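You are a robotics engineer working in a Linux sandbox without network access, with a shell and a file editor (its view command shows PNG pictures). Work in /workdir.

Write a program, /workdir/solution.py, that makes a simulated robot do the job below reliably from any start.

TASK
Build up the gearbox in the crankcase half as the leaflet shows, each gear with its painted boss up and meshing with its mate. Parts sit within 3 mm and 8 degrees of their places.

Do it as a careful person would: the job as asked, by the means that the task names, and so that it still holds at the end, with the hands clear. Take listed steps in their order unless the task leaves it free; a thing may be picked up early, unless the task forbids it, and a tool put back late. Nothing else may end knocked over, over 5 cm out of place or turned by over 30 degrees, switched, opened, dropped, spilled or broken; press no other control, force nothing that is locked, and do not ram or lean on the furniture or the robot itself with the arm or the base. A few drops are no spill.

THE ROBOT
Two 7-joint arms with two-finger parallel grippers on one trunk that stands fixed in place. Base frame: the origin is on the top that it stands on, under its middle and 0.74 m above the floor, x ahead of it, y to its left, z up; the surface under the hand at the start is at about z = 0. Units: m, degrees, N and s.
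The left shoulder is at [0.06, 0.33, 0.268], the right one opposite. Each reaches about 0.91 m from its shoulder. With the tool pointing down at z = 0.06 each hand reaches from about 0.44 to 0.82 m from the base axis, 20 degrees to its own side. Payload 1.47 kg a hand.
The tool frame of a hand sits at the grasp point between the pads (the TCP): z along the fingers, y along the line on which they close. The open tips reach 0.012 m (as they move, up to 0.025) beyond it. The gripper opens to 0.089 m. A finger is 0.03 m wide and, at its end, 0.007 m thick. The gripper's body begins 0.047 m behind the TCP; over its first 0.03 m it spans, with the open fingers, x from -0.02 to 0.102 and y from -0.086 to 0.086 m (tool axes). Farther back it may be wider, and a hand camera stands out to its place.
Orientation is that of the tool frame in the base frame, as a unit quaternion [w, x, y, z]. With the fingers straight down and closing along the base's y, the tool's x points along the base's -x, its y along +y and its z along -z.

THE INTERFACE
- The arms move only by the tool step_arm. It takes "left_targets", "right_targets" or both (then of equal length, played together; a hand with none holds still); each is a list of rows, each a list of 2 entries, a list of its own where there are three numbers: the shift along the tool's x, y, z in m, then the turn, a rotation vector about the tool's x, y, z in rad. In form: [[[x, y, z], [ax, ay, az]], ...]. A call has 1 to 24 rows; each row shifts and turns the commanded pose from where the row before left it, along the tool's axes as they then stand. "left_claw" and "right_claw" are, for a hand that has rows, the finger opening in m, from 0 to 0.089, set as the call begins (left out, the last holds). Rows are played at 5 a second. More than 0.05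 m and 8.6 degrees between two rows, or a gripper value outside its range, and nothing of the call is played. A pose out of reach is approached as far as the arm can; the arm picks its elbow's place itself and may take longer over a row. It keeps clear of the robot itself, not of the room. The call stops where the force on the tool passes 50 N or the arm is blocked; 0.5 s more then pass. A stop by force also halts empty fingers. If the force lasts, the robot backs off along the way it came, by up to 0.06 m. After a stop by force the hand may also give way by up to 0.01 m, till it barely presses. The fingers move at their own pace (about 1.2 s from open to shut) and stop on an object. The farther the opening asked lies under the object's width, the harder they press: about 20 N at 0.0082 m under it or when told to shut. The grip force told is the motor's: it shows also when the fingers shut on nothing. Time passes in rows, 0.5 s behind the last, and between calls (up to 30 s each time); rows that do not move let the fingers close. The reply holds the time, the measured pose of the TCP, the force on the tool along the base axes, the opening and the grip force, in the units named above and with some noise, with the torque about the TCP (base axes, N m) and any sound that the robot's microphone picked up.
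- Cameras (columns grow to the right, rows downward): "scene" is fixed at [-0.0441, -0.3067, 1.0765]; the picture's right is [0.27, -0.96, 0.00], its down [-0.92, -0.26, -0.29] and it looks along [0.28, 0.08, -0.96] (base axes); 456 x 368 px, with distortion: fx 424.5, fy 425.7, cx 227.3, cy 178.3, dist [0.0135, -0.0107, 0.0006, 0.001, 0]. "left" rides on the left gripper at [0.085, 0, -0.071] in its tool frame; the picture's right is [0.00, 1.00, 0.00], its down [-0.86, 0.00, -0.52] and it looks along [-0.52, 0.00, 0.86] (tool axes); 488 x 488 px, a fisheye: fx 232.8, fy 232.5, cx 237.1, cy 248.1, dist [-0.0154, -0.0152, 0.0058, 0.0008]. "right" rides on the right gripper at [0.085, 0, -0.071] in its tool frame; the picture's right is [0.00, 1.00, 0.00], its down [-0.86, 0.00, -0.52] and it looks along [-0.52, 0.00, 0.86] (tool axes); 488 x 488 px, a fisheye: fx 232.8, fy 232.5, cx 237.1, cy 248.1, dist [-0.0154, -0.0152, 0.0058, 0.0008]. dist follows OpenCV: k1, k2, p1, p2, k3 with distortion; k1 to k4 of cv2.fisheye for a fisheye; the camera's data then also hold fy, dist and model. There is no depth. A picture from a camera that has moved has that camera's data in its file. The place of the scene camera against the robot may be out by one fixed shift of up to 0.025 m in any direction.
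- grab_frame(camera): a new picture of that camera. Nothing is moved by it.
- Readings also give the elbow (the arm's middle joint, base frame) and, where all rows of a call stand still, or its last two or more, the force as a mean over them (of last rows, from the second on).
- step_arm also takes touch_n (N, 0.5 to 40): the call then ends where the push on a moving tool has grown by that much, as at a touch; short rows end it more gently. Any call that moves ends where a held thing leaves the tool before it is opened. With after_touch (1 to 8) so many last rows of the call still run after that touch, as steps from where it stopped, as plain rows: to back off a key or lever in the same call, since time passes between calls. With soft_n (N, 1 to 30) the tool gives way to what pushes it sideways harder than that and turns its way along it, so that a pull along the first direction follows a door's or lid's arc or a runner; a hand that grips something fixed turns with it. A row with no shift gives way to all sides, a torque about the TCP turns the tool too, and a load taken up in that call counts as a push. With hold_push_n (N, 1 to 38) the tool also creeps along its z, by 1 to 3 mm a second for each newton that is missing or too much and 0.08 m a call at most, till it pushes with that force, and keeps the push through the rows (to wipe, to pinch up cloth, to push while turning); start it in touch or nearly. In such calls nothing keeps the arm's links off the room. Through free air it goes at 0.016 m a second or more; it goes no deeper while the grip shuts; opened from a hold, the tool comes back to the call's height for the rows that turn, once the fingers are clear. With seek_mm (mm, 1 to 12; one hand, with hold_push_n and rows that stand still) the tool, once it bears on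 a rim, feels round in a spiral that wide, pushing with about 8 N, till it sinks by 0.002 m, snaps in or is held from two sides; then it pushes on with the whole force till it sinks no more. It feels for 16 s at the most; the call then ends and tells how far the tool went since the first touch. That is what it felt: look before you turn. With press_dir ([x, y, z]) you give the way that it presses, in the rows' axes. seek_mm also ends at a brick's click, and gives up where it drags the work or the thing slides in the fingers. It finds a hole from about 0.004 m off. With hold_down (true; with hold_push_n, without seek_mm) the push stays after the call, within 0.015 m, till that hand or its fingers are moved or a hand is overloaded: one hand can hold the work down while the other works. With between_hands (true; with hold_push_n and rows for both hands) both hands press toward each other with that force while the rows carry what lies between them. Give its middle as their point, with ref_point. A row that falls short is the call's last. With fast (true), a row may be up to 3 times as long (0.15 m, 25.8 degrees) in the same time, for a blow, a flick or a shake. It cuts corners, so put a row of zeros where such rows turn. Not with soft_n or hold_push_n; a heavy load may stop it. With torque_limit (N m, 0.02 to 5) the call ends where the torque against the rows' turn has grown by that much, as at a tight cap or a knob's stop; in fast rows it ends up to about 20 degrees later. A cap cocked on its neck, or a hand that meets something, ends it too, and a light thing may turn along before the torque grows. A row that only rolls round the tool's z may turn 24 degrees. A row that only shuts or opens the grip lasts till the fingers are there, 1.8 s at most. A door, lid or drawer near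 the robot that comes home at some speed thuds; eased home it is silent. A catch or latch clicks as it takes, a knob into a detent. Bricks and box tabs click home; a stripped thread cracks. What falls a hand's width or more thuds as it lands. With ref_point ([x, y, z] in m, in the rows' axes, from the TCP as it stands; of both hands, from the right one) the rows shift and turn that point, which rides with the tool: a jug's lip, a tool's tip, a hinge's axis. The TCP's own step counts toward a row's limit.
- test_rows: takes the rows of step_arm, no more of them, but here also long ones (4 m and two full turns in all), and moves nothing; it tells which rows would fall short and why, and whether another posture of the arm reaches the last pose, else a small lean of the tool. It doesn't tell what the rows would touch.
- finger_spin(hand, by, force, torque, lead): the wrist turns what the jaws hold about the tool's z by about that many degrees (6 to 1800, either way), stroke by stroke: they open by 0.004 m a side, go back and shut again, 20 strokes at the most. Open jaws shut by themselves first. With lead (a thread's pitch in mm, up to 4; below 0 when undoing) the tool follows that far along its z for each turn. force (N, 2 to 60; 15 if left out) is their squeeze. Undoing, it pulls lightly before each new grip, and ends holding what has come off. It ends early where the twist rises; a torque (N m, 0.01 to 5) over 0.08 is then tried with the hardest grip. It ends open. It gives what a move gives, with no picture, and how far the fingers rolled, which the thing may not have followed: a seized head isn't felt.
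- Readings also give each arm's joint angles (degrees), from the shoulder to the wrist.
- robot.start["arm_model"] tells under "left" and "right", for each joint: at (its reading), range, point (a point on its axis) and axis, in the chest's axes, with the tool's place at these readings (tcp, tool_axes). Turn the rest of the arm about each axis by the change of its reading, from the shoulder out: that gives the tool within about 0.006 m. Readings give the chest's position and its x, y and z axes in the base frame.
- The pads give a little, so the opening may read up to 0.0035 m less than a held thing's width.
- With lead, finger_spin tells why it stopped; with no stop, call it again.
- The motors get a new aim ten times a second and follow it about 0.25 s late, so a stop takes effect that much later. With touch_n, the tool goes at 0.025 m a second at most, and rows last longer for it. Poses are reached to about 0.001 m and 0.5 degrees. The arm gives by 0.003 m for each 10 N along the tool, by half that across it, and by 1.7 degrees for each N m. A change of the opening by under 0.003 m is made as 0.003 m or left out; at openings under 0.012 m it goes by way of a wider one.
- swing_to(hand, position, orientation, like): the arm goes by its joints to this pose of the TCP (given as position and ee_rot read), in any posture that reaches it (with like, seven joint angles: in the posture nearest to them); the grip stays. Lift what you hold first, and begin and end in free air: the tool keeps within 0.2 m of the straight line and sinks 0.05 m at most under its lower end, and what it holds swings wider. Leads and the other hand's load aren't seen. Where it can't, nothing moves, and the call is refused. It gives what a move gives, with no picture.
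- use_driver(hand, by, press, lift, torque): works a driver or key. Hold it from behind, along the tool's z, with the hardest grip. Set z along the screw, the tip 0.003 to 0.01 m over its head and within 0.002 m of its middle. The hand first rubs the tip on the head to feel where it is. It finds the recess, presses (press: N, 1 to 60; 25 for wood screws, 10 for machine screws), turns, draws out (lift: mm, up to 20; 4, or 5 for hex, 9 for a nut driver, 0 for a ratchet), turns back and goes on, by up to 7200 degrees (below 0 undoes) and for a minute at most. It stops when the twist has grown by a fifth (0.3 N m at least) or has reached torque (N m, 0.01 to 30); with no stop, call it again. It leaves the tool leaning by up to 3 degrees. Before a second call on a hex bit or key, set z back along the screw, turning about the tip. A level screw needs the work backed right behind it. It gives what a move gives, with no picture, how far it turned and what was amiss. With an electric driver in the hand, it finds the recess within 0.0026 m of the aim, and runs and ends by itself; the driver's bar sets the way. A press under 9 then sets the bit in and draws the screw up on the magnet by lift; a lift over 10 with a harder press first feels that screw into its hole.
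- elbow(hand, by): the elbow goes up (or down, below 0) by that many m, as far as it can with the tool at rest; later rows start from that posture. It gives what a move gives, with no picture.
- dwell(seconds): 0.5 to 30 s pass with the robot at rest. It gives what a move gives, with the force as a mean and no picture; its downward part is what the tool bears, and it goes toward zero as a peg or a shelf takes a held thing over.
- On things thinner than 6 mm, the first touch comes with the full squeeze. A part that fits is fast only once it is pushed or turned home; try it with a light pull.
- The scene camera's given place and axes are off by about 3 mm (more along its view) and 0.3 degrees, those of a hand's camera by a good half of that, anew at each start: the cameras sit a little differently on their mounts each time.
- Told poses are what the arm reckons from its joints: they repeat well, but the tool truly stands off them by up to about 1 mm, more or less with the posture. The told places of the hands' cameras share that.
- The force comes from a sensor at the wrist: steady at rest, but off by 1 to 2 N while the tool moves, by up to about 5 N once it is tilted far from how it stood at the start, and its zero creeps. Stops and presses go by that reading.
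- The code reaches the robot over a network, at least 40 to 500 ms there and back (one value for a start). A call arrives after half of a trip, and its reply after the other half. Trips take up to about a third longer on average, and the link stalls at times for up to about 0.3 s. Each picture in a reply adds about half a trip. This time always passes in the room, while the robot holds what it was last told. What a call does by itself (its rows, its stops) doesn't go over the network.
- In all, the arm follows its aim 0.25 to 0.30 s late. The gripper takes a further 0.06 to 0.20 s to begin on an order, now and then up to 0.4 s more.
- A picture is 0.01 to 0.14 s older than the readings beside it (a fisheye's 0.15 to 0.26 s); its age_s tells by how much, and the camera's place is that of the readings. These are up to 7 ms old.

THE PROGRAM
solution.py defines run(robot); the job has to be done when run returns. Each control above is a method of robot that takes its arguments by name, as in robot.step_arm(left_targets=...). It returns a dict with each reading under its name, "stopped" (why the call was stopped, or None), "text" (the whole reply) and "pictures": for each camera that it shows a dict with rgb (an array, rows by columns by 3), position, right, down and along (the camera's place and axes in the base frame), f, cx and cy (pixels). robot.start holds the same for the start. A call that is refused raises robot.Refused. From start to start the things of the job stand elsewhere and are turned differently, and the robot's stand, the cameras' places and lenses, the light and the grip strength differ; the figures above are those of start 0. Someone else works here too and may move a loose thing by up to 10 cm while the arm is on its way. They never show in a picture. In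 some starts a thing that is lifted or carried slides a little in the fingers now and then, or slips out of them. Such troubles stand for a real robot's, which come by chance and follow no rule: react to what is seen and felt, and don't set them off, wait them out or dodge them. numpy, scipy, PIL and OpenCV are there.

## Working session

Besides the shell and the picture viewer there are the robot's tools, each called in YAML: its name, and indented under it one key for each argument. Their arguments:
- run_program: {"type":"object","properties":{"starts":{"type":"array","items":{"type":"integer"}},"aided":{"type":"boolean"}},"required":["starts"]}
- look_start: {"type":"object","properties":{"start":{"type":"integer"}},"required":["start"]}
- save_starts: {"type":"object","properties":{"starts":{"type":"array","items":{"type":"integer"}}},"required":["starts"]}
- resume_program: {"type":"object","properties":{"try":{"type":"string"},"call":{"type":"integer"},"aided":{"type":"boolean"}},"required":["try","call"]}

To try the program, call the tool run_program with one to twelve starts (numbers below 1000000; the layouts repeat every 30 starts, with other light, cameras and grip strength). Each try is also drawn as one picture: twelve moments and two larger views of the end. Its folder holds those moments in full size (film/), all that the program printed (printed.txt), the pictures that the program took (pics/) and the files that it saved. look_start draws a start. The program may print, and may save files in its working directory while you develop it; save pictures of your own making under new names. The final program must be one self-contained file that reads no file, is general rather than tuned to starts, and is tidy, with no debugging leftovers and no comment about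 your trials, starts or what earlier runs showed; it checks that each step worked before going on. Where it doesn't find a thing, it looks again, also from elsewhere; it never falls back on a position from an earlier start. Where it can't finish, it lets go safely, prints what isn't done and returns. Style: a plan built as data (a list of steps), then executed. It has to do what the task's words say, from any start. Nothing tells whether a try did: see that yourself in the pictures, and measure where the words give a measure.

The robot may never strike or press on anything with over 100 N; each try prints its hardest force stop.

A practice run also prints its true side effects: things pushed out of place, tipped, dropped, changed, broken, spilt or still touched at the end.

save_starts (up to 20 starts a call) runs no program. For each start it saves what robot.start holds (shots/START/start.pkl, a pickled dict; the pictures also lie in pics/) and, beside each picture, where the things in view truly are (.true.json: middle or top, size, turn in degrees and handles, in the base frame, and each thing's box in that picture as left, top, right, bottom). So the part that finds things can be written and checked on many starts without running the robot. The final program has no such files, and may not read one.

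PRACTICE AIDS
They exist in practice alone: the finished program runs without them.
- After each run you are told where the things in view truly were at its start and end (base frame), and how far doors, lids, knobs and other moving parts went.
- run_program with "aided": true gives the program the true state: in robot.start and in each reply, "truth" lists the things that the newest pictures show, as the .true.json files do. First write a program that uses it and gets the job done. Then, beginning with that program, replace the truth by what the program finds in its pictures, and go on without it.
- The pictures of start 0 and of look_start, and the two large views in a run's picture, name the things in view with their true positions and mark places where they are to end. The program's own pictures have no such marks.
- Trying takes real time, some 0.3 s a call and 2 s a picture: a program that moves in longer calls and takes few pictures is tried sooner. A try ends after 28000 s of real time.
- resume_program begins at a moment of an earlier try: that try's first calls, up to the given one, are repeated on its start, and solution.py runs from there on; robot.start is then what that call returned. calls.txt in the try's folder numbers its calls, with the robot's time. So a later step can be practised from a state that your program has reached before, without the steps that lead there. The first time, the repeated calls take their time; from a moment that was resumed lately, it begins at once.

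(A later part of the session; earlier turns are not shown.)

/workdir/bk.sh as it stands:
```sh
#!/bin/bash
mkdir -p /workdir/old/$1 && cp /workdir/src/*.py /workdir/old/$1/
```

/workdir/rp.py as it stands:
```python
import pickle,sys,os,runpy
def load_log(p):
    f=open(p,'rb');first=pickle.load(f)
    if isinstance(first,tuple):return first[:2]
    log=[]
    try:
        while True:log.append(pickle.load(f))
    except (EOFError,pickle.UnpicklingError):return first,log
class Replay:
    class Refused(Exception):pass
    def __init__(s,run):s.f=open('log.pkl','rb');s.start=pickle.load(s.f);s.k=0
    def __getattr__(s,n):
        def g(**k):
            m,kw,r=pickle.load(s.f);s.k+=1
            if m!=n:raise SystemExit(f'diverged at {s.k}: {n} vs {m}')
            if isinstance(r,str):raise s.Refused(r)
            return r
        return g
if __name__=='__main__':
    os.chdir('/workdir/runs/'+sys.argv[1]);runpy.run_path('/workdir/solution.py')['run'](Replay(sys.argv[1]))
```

run_program:
  starts: [12,16,5,19,20,23,24,25,26,27,28,10]
  aided: true

```text
start 12: the program ran to its end; ended at 1130 s after 485 calls; force stops 0; side effects: none; picture: runs/028_start12/film.png
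truly, at the start (base frame, m): shaft bearing middle [0.094, -0.09, 0.006], turned -138.0 degrees; shaft bearing middle [0.166, 0.202, 0.018], turned 24.0 degrees; main shaft middle [0.466, 0.254, 0.052], turned 168.0 degrees; lay shaft middle [0.411, 0.235, 0.065], turned -90.0 degrees; white marked lay gear middle [0.405, -0.205, 0.02], turned -162.0 degrees; red marked main gear middle [0.251, 0.302, 0.02], turned -40.0 degrees; red marked lay gear middle [0.435, -0.374, 0.02], turned 108.0 degrees; yellow marked main gear middle [0.333, 0.26, 0.02], turned -90.0 degrees; yellow marked lay gear middle [0.308, -0.23, 0.02], turned -90.0 degrees; blue marked main gear middle [0.319, 0.338, 0.02], turned 71.0 degrees; blue marked lay gear middle [0.283, -0.362, 0.02], turned -124.0 degrees; thrust washer middle [0.248, 0.19, 0.021], turned -90.0 degrees; thrust washer middle [0.248, 0.25, 0.021], turned -90.0 degrees; shift drum middle [0.288, 0.184, 0.058], turned 159.0 degrees; kick start spindle middle [0.411, 0.338, 0.062], turned -90.0 degrees; oil strainer middle [0.193, -0.23, 0.029], turned -90.0 degrees
truly, at the end (base frame, m): shaft bearing middle [0.319, -0.003, 0.056], turned 177.0 degrees; main shaft middle [0.319, -0.003, 0.09], turned -168.0 degrees; lay shaft middle [0.319, -0.045, 0.09], turned -149.0 degrees; white marked lay gear middle [0.319, -0.045, 0.071], turned -94.0 degrees; red marked main gear middle [0.319, -0.003, 0.087], turned -47.0 degrees; red marked lay gear middle [0.319, -0.045, 0.087], turned -149.0 degrees; yellow marked main gear middle [0.319, -0.003, 0.103], turned -167.0 degrees; yellow marked lay gear middle [0.319, -0.045, 0.103], turned -2.0 degrees; blue marked main gear middle [0.319, -0.003, 0.119], turned -5.0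 degrees; blue marked lay gear middle [0.319, -0.045, 0.119], turned -34.0 degrees; thrust washer middle [0.319, -0.045, 0.128], turned -86.0 degrees; thrust washer middle [0.32, -0.003, 0.128], turned -92.0 degrees; shift drum middle [0.379, -0.021, 0.084], turned 174.0 degrees; kick start spindle middle [0.307, -0.104, 0.082], turned -163.0 degrees; oil strainer middle [0.263, -0.01, 0.053], turned 90.0 degrees; hollow dowel middle [0.245, -0.112, 0.06], turned -47.0 degrees
[139] white lay gear: it is not where it was
[485] The gearbox is built up.
[485] sim 1130 cpu 64 mem 281

start 16: the program ran to its end; ended at 1072 s after 555 calls; force stops 0; side effects: none; picture: runs/028_start16/film.png
truly, at the start (base frame, m): shaft bearing middle [0.148, 0.208, 0.006], turned -150.0 degrees; shaft bearing middle [0.198, 0.272, 0.018], turned 108.0 degrees; main shaft middle [0.461, 0.135, 0.065], turned -90.0 degrees; lay shaft middle [0.461, 0.185, 0.065], turned -90.0 degrees; white marked lay gear middle [0.458, -0.278, 0.02], turned 96.0 degrees; red marked main gear middle [0.514, 0.3, 0.014], turned -64.0 degrees; red marked lay gear middle [0.501, -0.382, 0.019], turned 161.0 degrees; yellow marked main gear middle [0.385, 0.232, 0.02], turned 166.0 degrees; yellow marked lay gear middle [0.358, -0.28, 0.02], turned -90.0 degrees; blue marked main gear middle [0.35, 0.299, 0.02], turned -96.0 degrees; blue marked lay gear middle [0.347, -0.363, 0.02], turned -81.0 degrees; thrust washer middle [0.298, 0.14, 0.021], turned -90.0 degrees; thrust washer middle [0.298, 0.2, 0.021], turned -90.0 degrees; shift drum middle [0.327, 0.194, 0.058], turned 106.0 degrees; kick start spindle middle [0.579, 0.234, 0.014], turned 95.0 degrees; oil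 strainer middle [0.243, -0.28, 0.029], turned -90.0 degrees
truly, at the end (base frame, m): shaft bearing middle [0.369, -0.054, 0.056], turned 54.0 degrees; main shaft middle [0.369, -0.053, 0.09], turned -109.0 degrees; lay shaft middle [0.369, -0.095, 0.09], turned -130.0 degrees; white marked lay gear middle [0.369, -0.095, 0.071], turned 168.0 degrees; red marked main gear middle [0.369, -0.053, 0.087], turned -76.0 degrees; red marked lay gear middle [0.369, -0.095, 0.087], turned -98.0 degrees; yellow marked main gear middle [0.369, -0.053, 0.103], turned 93.0 degrees; yellow marked lay gear middle [0.37, -0.095, 0.103], turned 7.0 degrees; blue marked main gear middle [0.369, -0.053, 0.119], turned -83.0 degrees; blue marked lay gear middle [0.369, -0.096, 0.119], turned 10.0 degrees; thrust washer middle [0.369, -0.054, 0.128], turned -91.0 degrees; thrust washer middle [0.369, -0.095, 0.128], turned -92.0 degrees; shift drum middle [0.429, -0.071, 0.084], turned 121.0 degrees; kick start spindle middle [0.357, -0.153, 0.082], turned 100.0 degrees; oil strainer middle [0.313, -0.061, 0.053], turned -90.0 degrees; hollow dowel middle [0.295, -0.162, 0.06], turned -145.0 degrees
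[145] white lay gear: it slipped out of the fingers
[167] white lay gear: it slipped out of the fingers
[420] kick start spindle: it slipped out of the fingers
[469] far dowel: it slipped out of the fingers
[555] The gearbox is built up.
[555] sim 1072 cpu 80 mem 273

start 5: the program ran to its end; ended at 1025 s after 537 calls; force stops 0; side effects: none; picture: runs/028_start5/film.png
truly, at the start (base frame, m): shaft bearing middle [0.141, 0.199, 0.018], turned 85.0 degrees; shaft bearing middle [0.163, 0.487, 0.018], turned 2.0 degrees; main shaft middle [0.439, 0.44, 0.064], turned 24.0 degrees; lay shaft middle [0.412, 0.385, 0.065], turned -90.0 degrees; white marked lay gear middle [0.398, -0.08, 0.02], turned -90.0 degrees; red marked main gear middle [0.333, 0.335, 0.02], turned -90.0 degrees; red marked lay gear middle [0.46, -0.192, 0.017], turned 26.0 degrees; yellow marked main gear middle [0.352, 0.419, 0.02], turned -128.0 degrees; yellow marked lay gear middle [0.317, -0.102, 0.02], turned 59.0 degrees; blue marked main gear middle [0.358, 0.504, 0.02], turned -178.0 degrees; blue marked lay gear middle [0.304, -0.196, 0.02], turned -177.0 degrees; thrust washer middle [0.248, 0.34, 0.021], turned -90.0 degrees; thrust washer middle [0.248, 0.4, 0.021], turned -90.0 degrees; shift drum middle [0.251, 0.469, 0.058], turned -147.0 degrees; kick start spindle middle [0.283, 0.349, 0.056], turned 62.0 degrees; oil strainer middle [0.193, -0.08, 0.029], turned -90.0 degrees
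truly, at the end (base frame, m): shaft bearing middle [0.319, 0.147, 0.056], turned -148.0 degrees; main shaft middle [0.319, 0.147, 0.09], turned -24.0 degrees; lay shaft middle [0.319, 0.105, 0.09], turned -143.0 degrees; white marked lay gear middle [0.32, 0.105, 0.071], turned -100.0 degrees; red marked main gear middle [0.319, 0.147, 0.087], turned -84.0 degrees; red marked lay gear middle [0.319, 0.105, 0.087], turned 80.0 degrees; yellow marked main gear middle [0.32, 0.147, 0.103], turned 166.0 degrees; yellow marked lay gear middle [0.319, 0.105, 0.103], turned 108.0 degrees; blue marked main gear middle [0.319, 0.147, 0.119], turned 43.0 degrees; blue marked lay gear middle [0.319, 0.105, 0.119], turned -125.0 degrees; thrust washer middle [0.319, 0.105, 0.128], turned 110.0 degrees; thrust washer middle [0.32, 0.147, 0.128], turned -91.0 degrees; shift drum middle [0.379, 0.129, 0.084], turned 169.0 degrees; kick start spindle middle [0.307, 0.047, 0.082], turned 11.0 degrees; oil strainer middle [0.263, 0.139, 0.053], turned -90.0 degrees; hollow dowel middle [0.245, 0.038, 0.06], turned -26.0 degrees
[53] main shaft's bearing: it slipped out of the fingers
[206] red lay gear: it lies otherwise than it seemed
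[241] yellow main gear: it slipped out of the fingers
[261] yellow main gear: it slipped out of the fingers
[537] The gearbox is built up.
[537] sim 1025 cpu 64 mem 278

start 19: the program ran to its end; ended at 953 s after 467 calls; force stops 0; side effects: none; picture: runs/028_start19/film.png
truly, at the start (base frame, m): shaft bearing middle [0.125, 0.232, 0.006], turned 140.0 degrees; shaft bearing middle [0.114, 0.015, 0.006], turned -118.0 degrees; main shaft middle [0.383, 0.251, 0.064], turned 174.0 degrees; lay shaft middle [0.462, 0.285, 0.065], turned -90.0 degrees; white marked lay gear middle [0.448, -0.18, 0.02], turned -90.0 degrees; red marked main gear middle [0.325, 0.4, 0.02], turned -89.0 degrees; red marked lay gear middle [0.433, -0.311, 0.02], turned -169.0 degrees; yellow marked main gear middle [0.504, 0.329, 0.018], turned 85.0 degrees; yellow marked lay gear middle [0.368, -0.142, 0.02], turned -4.0 degrees; blue marked main gear middle [0.383, 0.385, 0.02], turned -90.0 degrees; blue marked lay gear middle [0.34, -0.222, 0.02], turned -38.0 degrees; thrust washer middle [0.298, 0.24, 0.021], turned -90.0 degrees; thrust washer middle [0.298, 0.3, 0.021], turned -90.0 degrees; shift drum middle [0.51, 0.402, 0.046], turned -94.0 degrees; kick start spindle middle [0.316, 0.276, 0.056], turned 130.0 degrees; oil strainer middle [0.243, -0.18, 0.029], turned -90.0 degrees
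truly, at the end (base frame, m): shaft bearing middle [0.369, 0.046, 0.056], turned -63.0 degrees; main shaft middle [0.369, 0.047, 0.09], turned 138.0 degrees; lay shaft middle [0.369, 0.005, 0.09], turned -143.0 degrees; white marked lay gear middle [0.369, 0.005, 0.071], turned -30.0 degrees; red marked main gear middle [0.369, 0.047, 0.087], turned -133.0 degrees; red marked lay gear middle [0.37, 0.005, 0.087], turned -76.0 degrees; yellow marked main gear middle [0.369, 0.047, 0.103], turned 30.0 degrees; yellow marked lay gear middle [0.369, 0.005, 0.103], turned 37.0 degrees; blue marked main gear middle [0.369, 0.047, 0.119], turned -174.0 degrees; blue marked lay gear middle [0.369, 0.005, 0.119], turned 51.0 degrees; thrust washer middle [0.369, 0.047, 0.128], turned -73.0 degrees; thrust washer middle [0.369, 0.005, 0.128], turned 95.0 degrees; shift drum middle [0.429, 0.028, 0.084], turned -121.0 degrees; kick start spindle middle [0.357, -0.054, 0.082], turned 65.0 degrees; oil strainer middle [0.313, 0.04, 0.053], turned -90.0 degrees; hollow dowel middle [0.444, 0.135, 0.06], turned 110.0 degrees
[208] yellow main gear: it is not where it was
[467] The gearbox is built up.
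[467] sim 953 cpu 55 mem 277

start 20: the program ran to its end; ended at 1025 s after 470 calls; force stops 0; side effects: none; picture: runs/028_start20/film.png
truly, at the start (base frame, m): shaft bearing middle [0.175, 0.23, 0.012], turned -94.0 degrees; shaft bearing middle [0.179, -0.026, 0.013], turned -24.0 degrees; main shaft middle [0.367, 0.149, 0.064], turned -79.0 degrees; lay shaft middle [0.461, 0.185, 0.065], turned -90.0 degrees; white marked lay gear middle [0.448, -0.28, 0.02], turned -90.0 degrees; red marked main gear middle [0.513, 0.293, 0.014], turned 157.0 degrees; red marked lay gear middle [0.485, -0.388, 0.02], turned 152.0 degrees; yellow marked main gear middle [0.518, 0.22, 0.014], turned 41.0 degrees; yellow marked lay gear middle [0.358, -0.28, 0.02], turned -90.0 degrees; blue marked main gear middle [0.398, 0.298, 0.02], turned 15.0 degrees; blue marked lay gear middle [0.388, -0.346, 0.02], turned 176.0 degrees; thrust washer middle [0.298, 0.14, 0.021], turned -90.0 degrees; thrust washer middle [0.298, 0.2, 0.021], turned -90.0 degrees; shift drum middle [0.415, 0.129, 0.058], turned -179.0 degrees; kick start spindle middle [0.303, 0.248, 0.056], turned -85.0 degrees; oil strainer middle [0.243, -0.28, 0.029], turned -90.0 degrees
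truly, at the end (base frame, m): shaft bearing middle [0.369, -0.053, 0.056], turned 56.0 degrees; main shaft middle [0.369, -0.053, 0.09], turned -112.0 degrees; lay shaft middle [0.369, -0.095, 0.09], turned -125.0 degrees; white marked lay gear middle [0.37, -0.095, 0.071], turned -11.0 degrees; red marked lay gear middle [0.369, -0.095, 0.087], turned -99.0 degrees; yellow marked lay gear middle [0.369, -0.095, 0.103], turned -12.0 degrees; blue marked main gear middle [0.369, -0.053, 0.119], turned -3.0 degrees; blue marked lay gear middle [0.37, -0.095, 0.119], turned -68.0 degrees; thrust washer middle [0.37, -0.053, 0.128], turned -100.0 degrees; thrust washer middle [0.369, -0.095, 0.128], turned -95.0 degrees; shift drum middle [0.429, -0.071, 0.084], turned -164.0 degrees; kick start spindle middle [0.357, -0.153, 0.082], turned -144.0 degrees; oil strainer middle [0.313, -0.06, 0.053], turned -90.0 degrees; hollow dowel middle [0.295, -0.162, 0.06], turned -174.0 degrees; hollow dowel middle [0.444, 0.035, 0.06], turned 142.0 degrees; blue work shirt middle [0.353, 0.494, 0.048], its own corners (two of the hem, then the upper outer ends) [[0.348, 0.589, 0.008], [0.371, 0.483, 0.006], [0.226, 0.579, 0.016], [0.416, 0.561, 0.005]], the middle of its top edge [0.315, 0.384, 0.008], 12% lying open
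[213] yellow main gear: it is not where it was
[470] The gearbox is built up.
[470] sim 1025 cpu 58 mem 274

start 23: the program ran to its end; ended at 1212 s after 607 calls; force stops 0; side effects: none; picture: runs/028_start23/film.png
truly, at the start (base frame, m): shaft bearing middle [0.122, 0.043, 0.006], turned -140.0 degrees; shaft bearing middle [0.074, 0.159, 0.006], turned -35.0 degrees; main shaft middle [0.408, 0.367, 0.064], turned 29.0 degrees; lay shaft middle [0.462, 0.285, 0.065], turned -90.0 degrees; white marked lay gear middle [0.436, -0.184, 0.02], turned -2.0 degrees; red marked main gear middle [0.383, 0.235, 0.02], turned -90.0 degrees; red marked lay gear middle [0.448, -0.275, 0.02], turned -90.0 degrees; yellow marked main gear middle [0.36, 0.31, 0.02], turned 117.0 degrees; yellow marked lay gear middle [0.345, -0.203, 0.02], turned 114.0 degrees; blue marked main gear middle [0.33, 0.402, 0.02], turned -163.0 degrees; blue marked lay gear middle [0.358, -0.275, 0.02], turned -90.0 degrees; thrust washer middle [0.298, 0.24, 0.021], turned -90.0 degrees; thrust washer middle [0.298, 0.3, 0.021], turned -90.0 degrees; shift drum middle [0.511, 0.292, 0.046], turned -35.0 degrees; kick start spindle middle [0.583, 0.364, 0.014], turned 92.0 degrees; oil strainer middle [0.243, -0.18, 0.029], turned -90.0 degrees
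truly, at the end (base frame, m): shaft bearing middle [0.369, 0.047, 0.056], turned 147.0 degrees; main shaft middle [0.369, 0.047, 0.09], turned -24.0 degrees; lay shaft middle [0.369, 0.005, 0.09], turned -135.0 degrees; white marked lay gear middle [0.369, 0.004, 0.071], turned 57.0 degrees; red marked lay gear middle [0.369, 0.004, 0.087], turned -25.0 degrees; yellow marked lay gear middle [0.369, 0.004, 0.103], turned 178.0 degrees; blue marked main gear middle [0.369, 0.047, 0.119], turned 53.0 degrees; blue marked lay gear middle [0.369, 0.005, 0.119], turned -86.0 degrees; thrust washer middle [0.369, 0.047, 0.128], turned -92.0 degrees; thrust washer middle [0.369, 0.004, 0.128], turned -92.0 degrees; shift drum middle [0.429, 0.029, 0.084], turned -49.0 degrees; kick start spindle middle [0.357, -0.053, 0.082], turned 139.0 degrees; oil strainer middle [0.313, 0.039, 0.053], turned -90.0 degrees; hollow dowel middle [0.444, 0.135, 0.06], turned -163.0 degrees; hollow dowel middle [0.295, -0.062, 0.06], turned -129.0 degrees; blue work shirt middle [0.32, 0.584, 0.047], its own corners (two of the hem, then the upper outer ends) [[0.318, 0.678, 0.008], [0.339, 0.572, 0.006], [0.196, 0.672, 0.016], [0.385, 0.649, 0.005]], the middle of its top edge [0.28, 0.475, 0.008], 12% lying open
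[80] lay shaft's bearing: it slipped out of the fingers
[319] blue lay gear: it slipped out of the fingers
[342] blue lay gear: it slipped out of the fingers
[365] blue lay gear: it slipped out of the fingers
[388] blue lay gear: it slipped out of the fingers
[412] blue lay gear: it slipped out of the fingers
[607] The gearbox is built up.
[607] sim 1212 cpu 76 mem 274

start 24: the program ran to its end; ended at 1058 s after 568 calls; force stops 0; side effects: none; picture: runs/028_start24/film.png
truly, at the start (base frame, m): shaft bearing middle [0.236, 0.456, 0.018], turned -73.0 degrees; shaft bearing middle [0.22, 0.353, 0.018], turned 165.0 degrees; main shaft middle [0.461, 0.335, 0.065], turned -90.0 degrees; lay shaft middle [0.462, 0.385, 0.065], turned -90.0 degrees; white marked lay gear middle [0.448, -0.08, 0.02], turned -90.0 degrees; red marked main gear middle [0.383, 0.335, 0.02], turned -90.0 degrees; red marked lay gear middle [0.425, -0.202, 0.02], turned 138.0 degrees; yellow marked main gear middle [0.383, 0.41, 0.02], turned -90.0 degrees; yellow marked lay gear middle [0.358, -0.08, 0.02], turned -90.0 degrees; blue marked main gear middle [0.331, 0.485, 0.02], turned -114.0 degrees; blue marked lay gear middle [0.333, -0.152, 0.02], turned 131.0 degrees; thrust washer middle [0.298, 0.34, 0.021], turned -90.0 degrees; thrust washer middle [0.298, 0.4, 0.021], turned -90.0 degrees; shift drum middle [0.505, 0.389, 0.046], turned 106.0 degrees; kick start spindle middle [0.321, 0.396, 0.056], turned -83.0 degrees; oil strainer middle [0.243, -0.08, 0.029], turned -90.0 degrees
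truly, at the end (base frame, m): shaft bearing middle [0.369, 0.147, 0.056], turned 167.0 degrees; main shaft middle [0.369, 0.147, 0.09], turned -161.0 degrees; lay shaft middle [0.369, 0.105, 0.09], turned -155.0 degrees; white marked lay gear middle [0.37, 0.105, 0.071], turned -107.0 degrees; red marked main gear middle [0.369, 0.147, 0.087], turned 160.0 degrees; red marked lay gear middle [0.37, 0.105, 0.087], turned -144.0 degrees; yellow marked lay gear middle [0.369, 0.105, 0.103], turned -49.0 degrees; blue marked main gear middle [0.369, 0.147, 0.119], turned 157.0 degrees; blue marked lay gear middle [0.369, 0.105, 0.119], turned -177.0 degrees; thrust washer middle [0.369, 0.146, 0.128], turned -95.0 degrees; thrust washer middle [0.369, 0.105, 0.128], turned 93.0 degrees; shift drum middle [0.429, 0.128, 0.084], turned -21.0 degrees; kick start spindle middle [0.357, 0.046, 0.082], turned -169.0 degrees; oil strainer middle [0.313, 0.139, 0.053], turned -90.0 degrees; hollow dowel middle [0.444, 0.234, 0.06], turned -170.0 degrees; hollow dowel middle [0.295, 0.038, 0.06], turned -52.0 degrees
[55] main shaft's bearing: it slipped out of the fingers
[75] main shaft's bearing: it slipped out of the fingers
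[402] shift drum: it slipped out of the fingers
[525] oil strainer: it slipped out of the fingers
[568] The gearbox is built up.
[568] sim 1058 cpu 92 mem 277

start 25: the program ran to its end; ended at 967 s after 460 calls; force stops 0; side effects: none; picture: runs/028_start25/film.png
truly, at the start (base frame, m): shaft bearing middle [0.232, 0.025, 0.018], turned -132.0 degrees; shaft bearing middle [0.131, 0.058, 0.006], turned 52.0 degrees; main shaft middle [0.37, 0.205, 0.064], turned 86.0 degrees; lay shaft middle [0.461, 0.235, 0.065], turned -90.0 degrees; white marked lay gear middle [0.448, -0.23, 0.02], turned -90.0 degrees; red marked main gear middle [0.515, 0.335, 0.008], turned -158.0 degrees; red marked lay gear middle [0.435, -0.361, 0.02], turned 162.0 degrees; yellow marked main gear middle [0.364, 0.269, 0.02], turned 42.0 degrees; yellow marked lay gear middle [0.358, -0.23, 0.02], turned -90.0 degrees; blue marked main gear middle [0.383, 0.335, 0.02], turned -90.0 degrees; blue marked lay gear middle [0.515, -0.334, 0.014], turned 7.0 degrees; thrust washer middle [0.298, 0.19, 0.021], turned -90.0 degrees; thrust washer middle [0.298, 0.25, 0.021], turned -90.0 degrees; shift drum middle [0.302, 0.293, 0.058], turned 21.0 degrees; kick start spindle middle [0.513, 0.267, 0.044], turned -55.0 degrees; oil strainer middle [0.243, -0.23, 0.029], turned -90.0 degrees
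truly, at the end (base frame, m): main shaft middle [0.369, -0.003, 0.09], turned 31.0 degrees; lay shaft middle [0.369, -0.045, 0.09], turned -131.0 degrees; white marked lay gear middle [0.369, -0.045, 0.071], turned 14.0 degrees; red marked main gear middle [0.369, -0.003, 0.087], turned 76.0 degrees; red marked lay gear middle [0.369, -0.045, 0.087], turned -88.0 degrees; yellow marked main gear middle [0.369, -0.003, 0.103], turned -31.0 degrees; yellow marked lay gear middle [0.369, -0.045, 0.103], turned 2.0 degrees; blue marked main gear middle [0.369, -0.003, 0.119], turned -152.0 degrees; blue marked lay gear middle [0.369, -0.045, 0.119], turned 123.0 degrees; thrust washer middle [0.37, -0.003, 0.128], turned -94.0 degrees; thrust washer middle [0.369, -0.045, 0.128], turned -87.0 degrees; shift drum middle [0.429, -0.021, 0.084], turned 12.0 degrees; kick start spindle middle [0.357, -0.103, 0.082], turned -124.0 degrees; oil strainer middle [0.313, -0.01, 0.053], turned -90.0 degrees; hollow dowel middle [0.295, -0.112, 0.06], turned -49.0 degrees; blue work shirt middle [0.276, 0.545, 0.048], its own corners (two of the hem, then the upper outer ends) [[0.272, 0.64, 0.008], [0.295, 0.533, 0.006], [0.149, 0.63, 0.016], [0.339, 0.612, 0.005]], the middle of its top edge [0.238, 0.435, 0.008], 12% lying open
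[139] white lay gear: it is not where it was
[460] The gearbox is built up.
[460] sim 967 cpu 63 mem 277

start 26: the program ran to its end; ended at 1085 s after 478 calls; force stops 0; side effects: none; picture: runs/028_start26/film.png
truly, at the start (base frame, m): shaft bearing middle [0.09, 0.139, 0.006], turned 2.0 degrees; shaft bearing middle [0.122, -0.068, 0.006], turned -24.0 degrees; main shaft middle [0.431, 0.132, 0.064], turned -8.0 degrees; lay shaft middle [0.461, 0.085, 0.065], turned -90.0 degrees; white marked lay gear middle [0.447, -0.352, 0.02], turned 93.0 degrees; red marked main gear middle [0.395, 0.036, 0.02], turned -62.0 degrees; red marked lay gear middle [0.506, -0.512, 0.017], turned 169.0 degrees; yellow marked main gear middle [0.383, 0.11, 0.02], turned -90.0 degrees; yellow marked lay gear middle [0.362, -0.344, 0.02], turned 47.0 degrees; blue marked main gear middle [0.335, 0.177, 0.02], turned -175.0 degrees; blue marked lay gear middle [0.358, -0.475, 0.02], turned -90.0 degrees; thrust washer middle [0.298, 0.04, 0.021], turned -90.0 degrees; thrust washer middle [0.298, 0.1, 0.021], turned -90.0 degrees; shift drum middle [0.512, 0.189, 0.046], turned 26.0 degrees; kick start spindle middle [0.461, 0.188, 0.062], turned -90.0 degrees; oil strainer middle [0.243, -0.38, 0.029], turned -90.0 degrees
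truly, at the end (base frame, m): shaft bearing middle [0.369, -0.153, 0.056], turned -12.0 degrees; main shaft middle [0.369, -0.153, 0.09], turned -35.0 degrees; lay shaft middle [0.369, -0.195, 0.09], turned -83.0 degrees; white marked lay gear middle [0.369, -0.195, 0.071], turned 31.0 degrees; red marked lay gear middle [0.369, -0.195, 0.087], turned -71.0 degrees; yellow marked lay gear middle [0.369, -0.195, 0.103], turned -172.0 degrees; blue marked main gear middle [0.369, -0.153, 0.119], turned 154.0 degrees; blue marked lay gear middle [0.369, -0.195, 0.119], turned 40.0 degrees; thrust washer middle [0.37, -0.153, 0.128], turned -88.0 degrees; thrust washer middle [0.369, -0.195, 0.128], turned -89.0 degrees; shift drum middle [0.429, -0.171, 0.084], turned 32.0 degrees; kick start spindle middle [0.357, -0.253, 0.082], turned -141.0 degrees; oil strainer middle [0.313, -0.16, 0.053], turned -90.0 degrees; hollow dowel middle [0.295, -0.262, 0.06], turned -180.0 degrees; hollow dowel middle [0.443, -0.065, 0.06], turned -172.0 degrees; blue work shirt middle [0.325, 0.378, 0.048], its own corners (two of the hem, then the upper outer ends) [[0.32, 0.472, 0.008], [0.344, 0.367, 0.006], [0.197, 0.462, 0.016], [0.387, 0.445, 0.005]], the middle of its top edge [0.288, 0.268, 0.008], 12% lying open
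[179] red main gear: it slipped out of the fingers
[478] The gearbox is built up.
[478] sim 1084 cpu 56 mem 278

start 27: the program ran to its end; ended at 826 s after 448 calls; force stops 0; side effects: none; picture: runs/028_start27/film.png
truly, at the start (base frame, m): shaft bearing middle [0.202, -0.098, 0.018], turned -77.0 degrees; shaft bearing middle [0.217, 0.121, 0.018], turned 156.0 degrees; main shaft middle [0.316, 0.281, 0.064], turned -146.0 degrees; lay shaft middle [0.461, 0.185, 0.065], turned -90.0 degrees; white marked lay gear middle [0.464, -0.265, 0.02], turned -50.0 degrees; red marked main gear middle [0.409, 0.156, 0.02], turned 80.0 degrees; red marked lay gear middle [0.456, -0.408, 0.02], turned 41.0 degrees; yellow marked main gear middle [0.383, 0.21, 0.02], turned -90.0 degrees; yellow marked lay gear middle [0.351, -0.26, 0.02], turned -90.0 degrees; blue marked main gear middle [0.383, 0.285, 0.02], turned -90.0 degrees; blue marked lay gear middle [0.373, -0.427, 0.02], turned 176.0 degrees; thrust washer middle [0.298, 0.14, 0.021], turned -90.0 degrees; thrust washer middle [0.298, 0.2, 0.021], turned -90.0 degrees; shift drum middle [0.514, 0.199, 0.046], turned -29.0 degrees; kick start spindle middle [0.518, 0.263, 0.044], turned 161.0 degrees; oil strainer middle [0.243, -0.28, 0.029], turned -90.0 degrees
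truly, at the end (base frame, m): main shaft middle [0.369, -0.053, 0.09], turned 136.0 degrees; lay shaft middle [0.369, -0.095, 0.09], turned -122.0 degrees; white marked lay gear middle [0.37, -0.095, 0.071], turned 57.0 degrees; red marked main gear middle [0.369, -0.053, 0.087], turned -9.0 degrees; red marked lay gear middle [0.369, -0.095, 0.087], turned 147.0 degrees; yellow marked main gear middle [0.369, -0.053, 0.103], turned -123.0 degrees; yellow marked lay gear middle [0.37, -0.095, 0.103], turned -20.0 degrees; blue marked main gear middle [0.369, -0.053, 0.119], turned -108.0 degrees; blue marked lay gear middle [0.369, -0.095, 0.119], turned -77.0 degrees; thrust washer middle [0.369, -0.053, 0.128], turned -98.0 degrees; thrust washer middle [0.37, -0.095, 0.128], turned -95.0 degrees; shift drum middle [0.429, -0.071, 0.084], turned -66.0 degrees; kick start spindle middle [0.357, -0.153, 0.082], turned 98.0 degrees; oil strainer middle [0.313, -0.06, 0.053], turned -90.0 degrees; hollow dowel middle [0.295, -0.162, 0.06], turned -54.0 degrees; blue work shirt middle [0.345, 0.488, 0.048], its own corners (two of the hem, then the upper outer ends) [[0.343, 0.583, 0.008], [0.363, 0.476, 0.006], [0.22, 0.576, 0.016], [0.41, 0.553, 0.005]], the middle of its top edge [0.304, 0.379, 0.008], 12% lying open
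[448] The gearbox is built up.
[448] sim 826 cpu 49 mem 279

start 28: the program ran to its end; ended at 832 s after 452 calls; force stops 0; side effects: none; picture: runs/028_start28/film.png
truly, at the start (base frame, m): shaft bearing middle [0.161, 0.049, 0.018], turned 163.0 degrees; main shaft middle [0.296, 0.258, 0.064], turned -114.0 degrees; lay shaft middle [0.411, 0.235, 0.065], turned -90.0 degrees; white marked lay gear middle [0.392, -0.248, 0.02], turned 139.0 degrees; red marked main gear middle [0.353, 0.235, 0.02], turned -6.0 degrees; red marked lay gear middle [0.433, -0.34, 0.02], turned 173.0 degrees; yellow marked main gear middle [0.266, 0.335, 0.02], turned 107.0 degrees; yellow marked lay gear middle [0.291, -0.24, 0.02], turned -50.0 degrees; blue marked main gear middle [0.343, 0.333, 0.02], turned 145.0 degrees; blue marked lay gear middle [0.333, -0.338, 0.02], turned 97.0 degrees; thrust washer middle [0.248, 0.19, 0.021], turned -90.0 degrees; thrust washer middle [0.248, 0.25, 0.021], turned -90.0 degrees; shift drum middle [0.46, 0.348, 0.046], turned -166.0 degrees; kick start spindle middle [0.444, 0.284, 0.056], turned -45.0 degrees; oil strainer middle [0.193, -0.23, 0.029], turned -90.0 degrees; hollow dowel middle [0.146, -0.212, 0.022], turned 11.0 degrees
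truly, at the end (base frame, m): shaft bearing middle [0.319, -0.003, 0.056], turned 131.0 degrees; main shaft middle [0.319, -0.003, 0.09], turned 165.0 degrees; lay shaft middle [0.319, -0.045, 0.09], turned -135.0 degrees; white marked lay gear middle [0.32, -0.045, 0.071], turned -124.0 degrees; red marked lay gear middle [0.319, -0.045, 0.087], turned -84.0 degrees; yellow marked lay gear middle [0.319, -0.045, 0.103], turned 16.0 degrees; blue marked main gear middle [0.319, -0.003, 0.119], turned 30.0 degrees; blue marked lay gear middle [0.319, -0.045, 0.119], turned -156.0 degrees; thrust washer middle [0.319, -0.003, 0.128], turned -91.0 degrees; thrust washer middle [0.319, -0.045, 0.128], turned -92.0 degrees; shift drum middle [0.379, -0.021, 0.084], turned 164.0 degrees; kick start spindle middle [0.307, -0.104, 0.082], turned -113.0 degrees; oil strainer middle [0.263, -0.01, 0.053], turned 91.0 degrees; hollow dowel middle [0.394, 0.085, 0.06], turned -32.0 degrees; hollow dowel middle [0.245, -0.111, 0.06], turned -91.0 degrees; blue work shirt middle [0.25, 0.539, 0.048], its own corners (two of the hem, then the upper outer ends) [[0.249, 0.634, 0.008], [0.269, 0.527, 0.006], [0.126, 0.628, 0.016], [0.316, 0.604, 0.005]], the middle of its top edge [0.209, 0.431, 0.008], 12% lying open
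[399] near dowel: it lies otherwise than it seemed
[452] The gearbox is built up.
[452] sim 832 cpu 54 mem 284

start 10: the program ran to its end; ended at 1138 s after 546 calls; force stops 0; side effects: none; picture: runs/028_start10/film.png
truly, at the start (base frame, m): shaft bearing middle [0.125, -0.089, 0.012], turned -46.0 degrees; shaft bearing middle [0.21, 0.311, 0.018], turned 45.0 degrees; main shaft middle [0.411, 0.185, 0.065], turned -90.0 degrees; lay shaft middle [0.411, 0.235, 0.065], turned -90.0 degrees; white marked lay gear middle [0.398, -0.23, 0.02], turned -90.0 degrees; red marked main gear middle [0.3, 0.19, 0.02], turned -75.0 degrees; red marked lay gear middle [0.417, -0.315, 0.02], turned 121.0 degrees; yellow marked main gear middle [0.333, 0.26, 0.02], turned -90.0 degrees; yellow marked lay gear middle [0.314, -0.187, 0.02], turned 86.0 degrees; blue marked main gear middle [0.333, 0.335, 0.02], turned -90.0 degrees; blue marked lay gear middle [0.307, -0.366, 0.02], turned -148.0 degrees; thrust washer middle [0.248, 0.19, 0.021], turned -90.0 degrees; thrust washer middle [0.248, 0.25, 0.021], turned -90.0 degrees; shift drum middle [0.46, 0.275, 0.046], turned 127.0 degrees; kick start spindle middle [0.273, 0.259, 0.056], turned 73.0 degrees; oil strainer middle [0.193, -0.23, 0.029], turned -90.0 degrees
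truly, at the end (base frame, m): shaft bearing middle [0.319, -0.003, 0.056], turned -113.0 degrees; main shaft middle [0.319, -0.003, 0.09], turned -103.0 degrees; lay shaft middle [0.319, -0.045, 0.09], turned -132.0 degrees; white marked lay gear middle [0.319, -0.045, 0.071], turned -25.0 degrees; red marked lay gear middle [0.319, -0.045, 0.087], turned -96.0 degrees; yellow marked lay gear middle [0.319, -0.045, 0.103], turned 147.0 degrees; blue marked main gear middle [0.319, -0.003, 0.119], turned -93.0 degrees; blue marked lay gear middle [0.319, -0.045, 0.119], turned -32.0 degrees; thrust washer middle [0.319, -0.003, 0.128], turned -94.0 degrees; thrust washer middle [0.319, -0.045, 0.128], turned -110.0 degrees; shift drum middle [0.379, -0.021, 0.084], turned 117.0 degrees; kick start spindle middle [0.307, -0.103, 0.082], turned 20.0 degrees; oil strainer middle [0.263, -0.01, 0.053], turned 90.0 degrees; hollow dowel middle [0.245, -0.111, 0.06], turned -128.0 degrees; hollow dowel middle [0.394, 0.085, 0.06], turned -76.0 degrees; blue work shirt middle [0.236, 0.538, 0.048], its own corners (two of the hem, then the upper outer ends) [[0.235, 0.633, 0.008], [0.254, 0.526, 0.006], [0.112, 0.628, 0.016], [0.301, 0.602, 0.005]], the middle of its top edge [0.194, 0.43, 0.008], 12% lying open
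[62] main shaft's bearing: it slipped out of the fingers
[88] main shaft's bearing: it slipped out of the fingers
[244] red lay gear: it slipped out of the fingers
[349] blue lay gear: it slipped out of the fingers
[546] The gearbox is built up.
[546] sim 1138 cpu 82 mem 273
```

```bash
cd /workdir && export OMP_NUM_THREADS=1 OPENBLAS_NUM_THREADS=1; ./bk.sh draft9; python t_moved.py $(ls -d runs/028_start* | xargs -n1 basename) 2>&1 | tail -40; ls runs/028_start23 runs/028_start23/film
```

```text
028_start20 hollow dowel between 396 396 [ 156. -243.   10.] > [ 310. -384.   22.] tilt 0 ['873 dowel seat right cost 3.0 grip w10,1']
028_start20 hollow dowel between 418 418 [ 156. -243.   10.] > [444.  35.  60.] tilt 0 ['910 dowel seat right cost 6.1 grip w10,9']
028_start20 hollow dowel between 418 426 [ 156. -243.   10.] > [ 296. -162.   98.] tilt 1 ['910 dowel seat right cost 6.1 grip w10,9']
028_start20 hollow dowel between 426 438 [ 296. -162.   98.] > [ 295. -162.   60.] tilt 0 ['910 dowel seat right cost 6.1 grip w10,9']
028_start25 hollow dowel between 411 430 [ 243. -305.   22.] > [ 295. -112.   60.] tilt 0 ['850 dowel seat left cost 6.8 grip w10,12']
028_start28 hollow dowel between 246 250 [ 146. -212.   22.] > [ 193. -355.   22.] tilt 0 ['440 yellow lay gear seat right cost 0.2 ', '481 blue main gear seat left cost 0.1 gr']
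028_start28 hollow dowel between 379 386 [ 146. -212.   22.] > [395.  84.  97.] tilt 0 ['695 dowel seat right cost 4.4 grip w10,9']
028_start28 hollow dowel between 386 394 [395.  84.  97.] > [394.  85.  60.] tilt 0 ['695 dowel seat right cost 4.4 grip w10,9']
runs/028_start23:
calls.txt
events.pkl
film
film.png
log.pkl
pics
printed.txt
solution.py
trace.txt

runs/028_start23/film:
00_0s.png
01_41s.png
02_83s.png
03_143s.png
04_210s.png
05_289s.png
06_403s.png
07_559s.png
08_770s.png
09_904s.png
10_1056s.png
11_1212s.png
```

View /workdir/runs/028_start23/film.png

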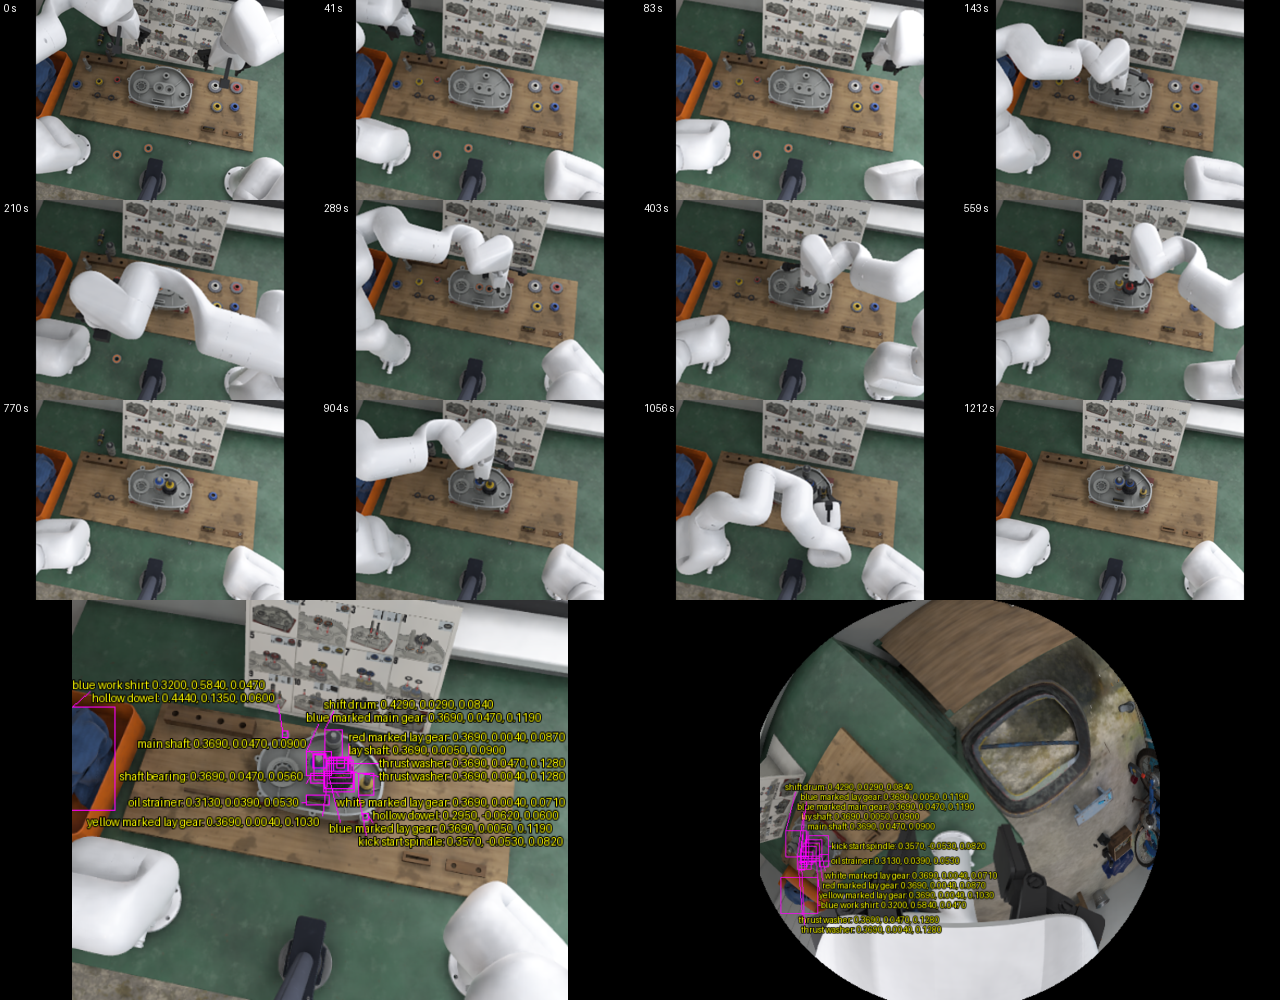

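```bash
cd /workdir && cat tr.sh; ./tr.sh 028_start23 300 445 'review'
```

```text
#!/bin/bash
# tr.sh run from to
awk -v a=$2 -v b=$3 '{if(match($0,/\[[0-9]+\]/)){k=substr($0,RSTART+1,RLENGTH-2)+0} if(k>=a&&k<=b)print}' /workdir/runs/$1/trace.txt | grep -vE "${4:-\] (mouth|push|tamp)}" | sed 's/  */ /g' | cut -c1-190
 [301] down left -0.7 F [-0.3 0.3 0.4] xy [ 0.9 -0.6]
 [302] push left -0.8 F [-0.7 0.2 2.7] xy [ 1.1 -0.5]
 [306] seat rise 0 sc 0.79 at0 0.79 share 0.85 true d[0.2 0.1 0.1] t0
== [308] carry t620 blue lay gear seat right cost 0.3 grip w24,9.3,0,15.0,0 at [ -11. -322. 20.] lean 0 tilt 0 twist -0>48
 [312] inspect [-0.2 -0.1 0. ] tilt 0.0 score 0.86 0.80 was 0.73 true d[ 0.4 -0.3 0.1] t0
 [315] closed gap 24.1 force 20.8 off [ 0.1 -0.2 1. ]
 ! 318 stopped in row 11 (right hand): the held thing left the tool; the commanded pose is now the measured one
 snd 318 heard: thud
>>> [319] blue lay gear: it slipped out of the fingers
 [327] locate blue lay gear 0.82 [ 390. -177. 20.] t0 true d[ 0.7 -0.7 0.1] t0
== [330] carry t671 blue lay gear seat left cost 0.4 grip w24,9.3,0,15.0,0 at [ 21. -224. 20.] lean 0 tilt 0 twist 1>-39
 [335] inspect [ 0. -0.7 -0. ] tilt 0.0 score 0.83 0.80 was 0.82 true d[ 0.7 -1.4 0.1] t0
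 [338] closed gap 23.7 force 20.7 off [0.1 0.3 0.7]
 ! 341 stopped in row 4 (left hand): the held thing left the tool; the commanded pose is now the measured one
>>> [342] blue lay gear: it slipped out of the fingers
 [353] locate blue lay gear 0.78 [ 390. -179. 20.] t0 true d[ 0.6 -0.2 0.1] t0
== [354] carry t720 blue lay gear seat right cost 0.7 grip w24,9.3,0,15.0,0 at [ 20. -226. 20.] lean 0 tilt 0 twist -3>48
 [358] inspect [ 0.4 0.2 -0. ] tilt 0.0 score 0.80 0.78 was 0.78 true d[ 1. -0. 0.1] t0
 [361] closed gap 24.1 force 21.1 off [0.2 0.1 1.1]
 ! 364 stopped in row 5 (right hand): the held thing left the tool; the commanded pose is now the measured one
>>> [365] blue lay gear: it slipped out of the fingers
 [373] locate blue lay gear 0.79 [ 390. -181. 20.] t0 true d[ 0.9 -0.7 0.1] t0
== [376] carry t771 blue lay gear seat left cost 0.8 grip w24,9.3,0,15.0,0 at [ 21. -228. 20.] lean 0 tilt 0 twist 2>-39
 [381] inspect [ 0.7 -0.4 0. ] tilt 0.0 score 0.84 0.81 was 0.79 true d[ 1.6 -1.1 0.1] t0
 [384] closed gap 24.1 force 21.3 off [0.7 0.2 0.4]
 ! 387 stopped in row 4 (left hand): the held thing left the tool; the commanded pose is now the measured one
>>> [388] blue lay gear: it slipped out of the fingers
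 [399] locate blue lay gear 0.80 [ 388. -180. 20.] t0 true d[ 0.2 -0.6 0.1] t0
== [400] carry t822 blue lay gear seat right cost 1.1 grip w24,9.3,0,15.0,0 at [ 19. -227. 20.] lean 0 tilt 0 twist 4>48
 [405] inspect [ 0.3 -0.5 -0. ] tilt 0.0 score 0.82 0.77 was 0.80 true d[ 0.5 -1.1 0.1] t0
 [408] closed gap 24.1 force 20.9 off [ 0.7 -0.1 1.1]
 ! 411 stopped in row 4 (right hand): the held thing left the tool; the commanded pose is now the measured one
>>> [412] blue lay gear: it slipped out of the fingers
 [421] locate blue lay gear 0.80 [ 387. -181. 20.] t0 true d[ 0. -0.2 0.1] t0
== [424] carry t878 blue lay gear seat left cost 1.2 grip w24,9.3,0,15.0,0 at [ 18. -228. 20.] lean 0 tilt 0 twist 3>-39
 [429] inspect [ 0.3 -0.8 -0. ] tilt 0.0 score 0.85 0.85 was 0.80 true d[ 0.3 -0.9 0.1] t0
 [432] closed gap 24.1 force 20.8 off [-1.1 -0. 0.5]
 [436] held [-0.1 -0. -0.3] tilt 0.0 sc 0.71 true d[ 0.9 -0.3 -0.1] t0
 [436] mouth [ 0.88 -0.25 -0. ] [-0.33 -0.69 0. ]
 [439] down left 0.1 F [-0.3 -0.4 0.2] xy [ 0.6 -0.7]
 [440] push left 0.1 F [-1.1 -0.1 2.6] xy [ 0.7 -0.7]
 [444] seat rise -1 sc 0.70 at0 0.70 share 0.84 true d[0.4 0.1 0.1] t0
== [445] carry t916 thrust washer seat left cost 2.5 grip w27,-5.5,0,15.0,0 at [-70. 193. 21.] lean 0 tilt 0 twist -66>-43
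```

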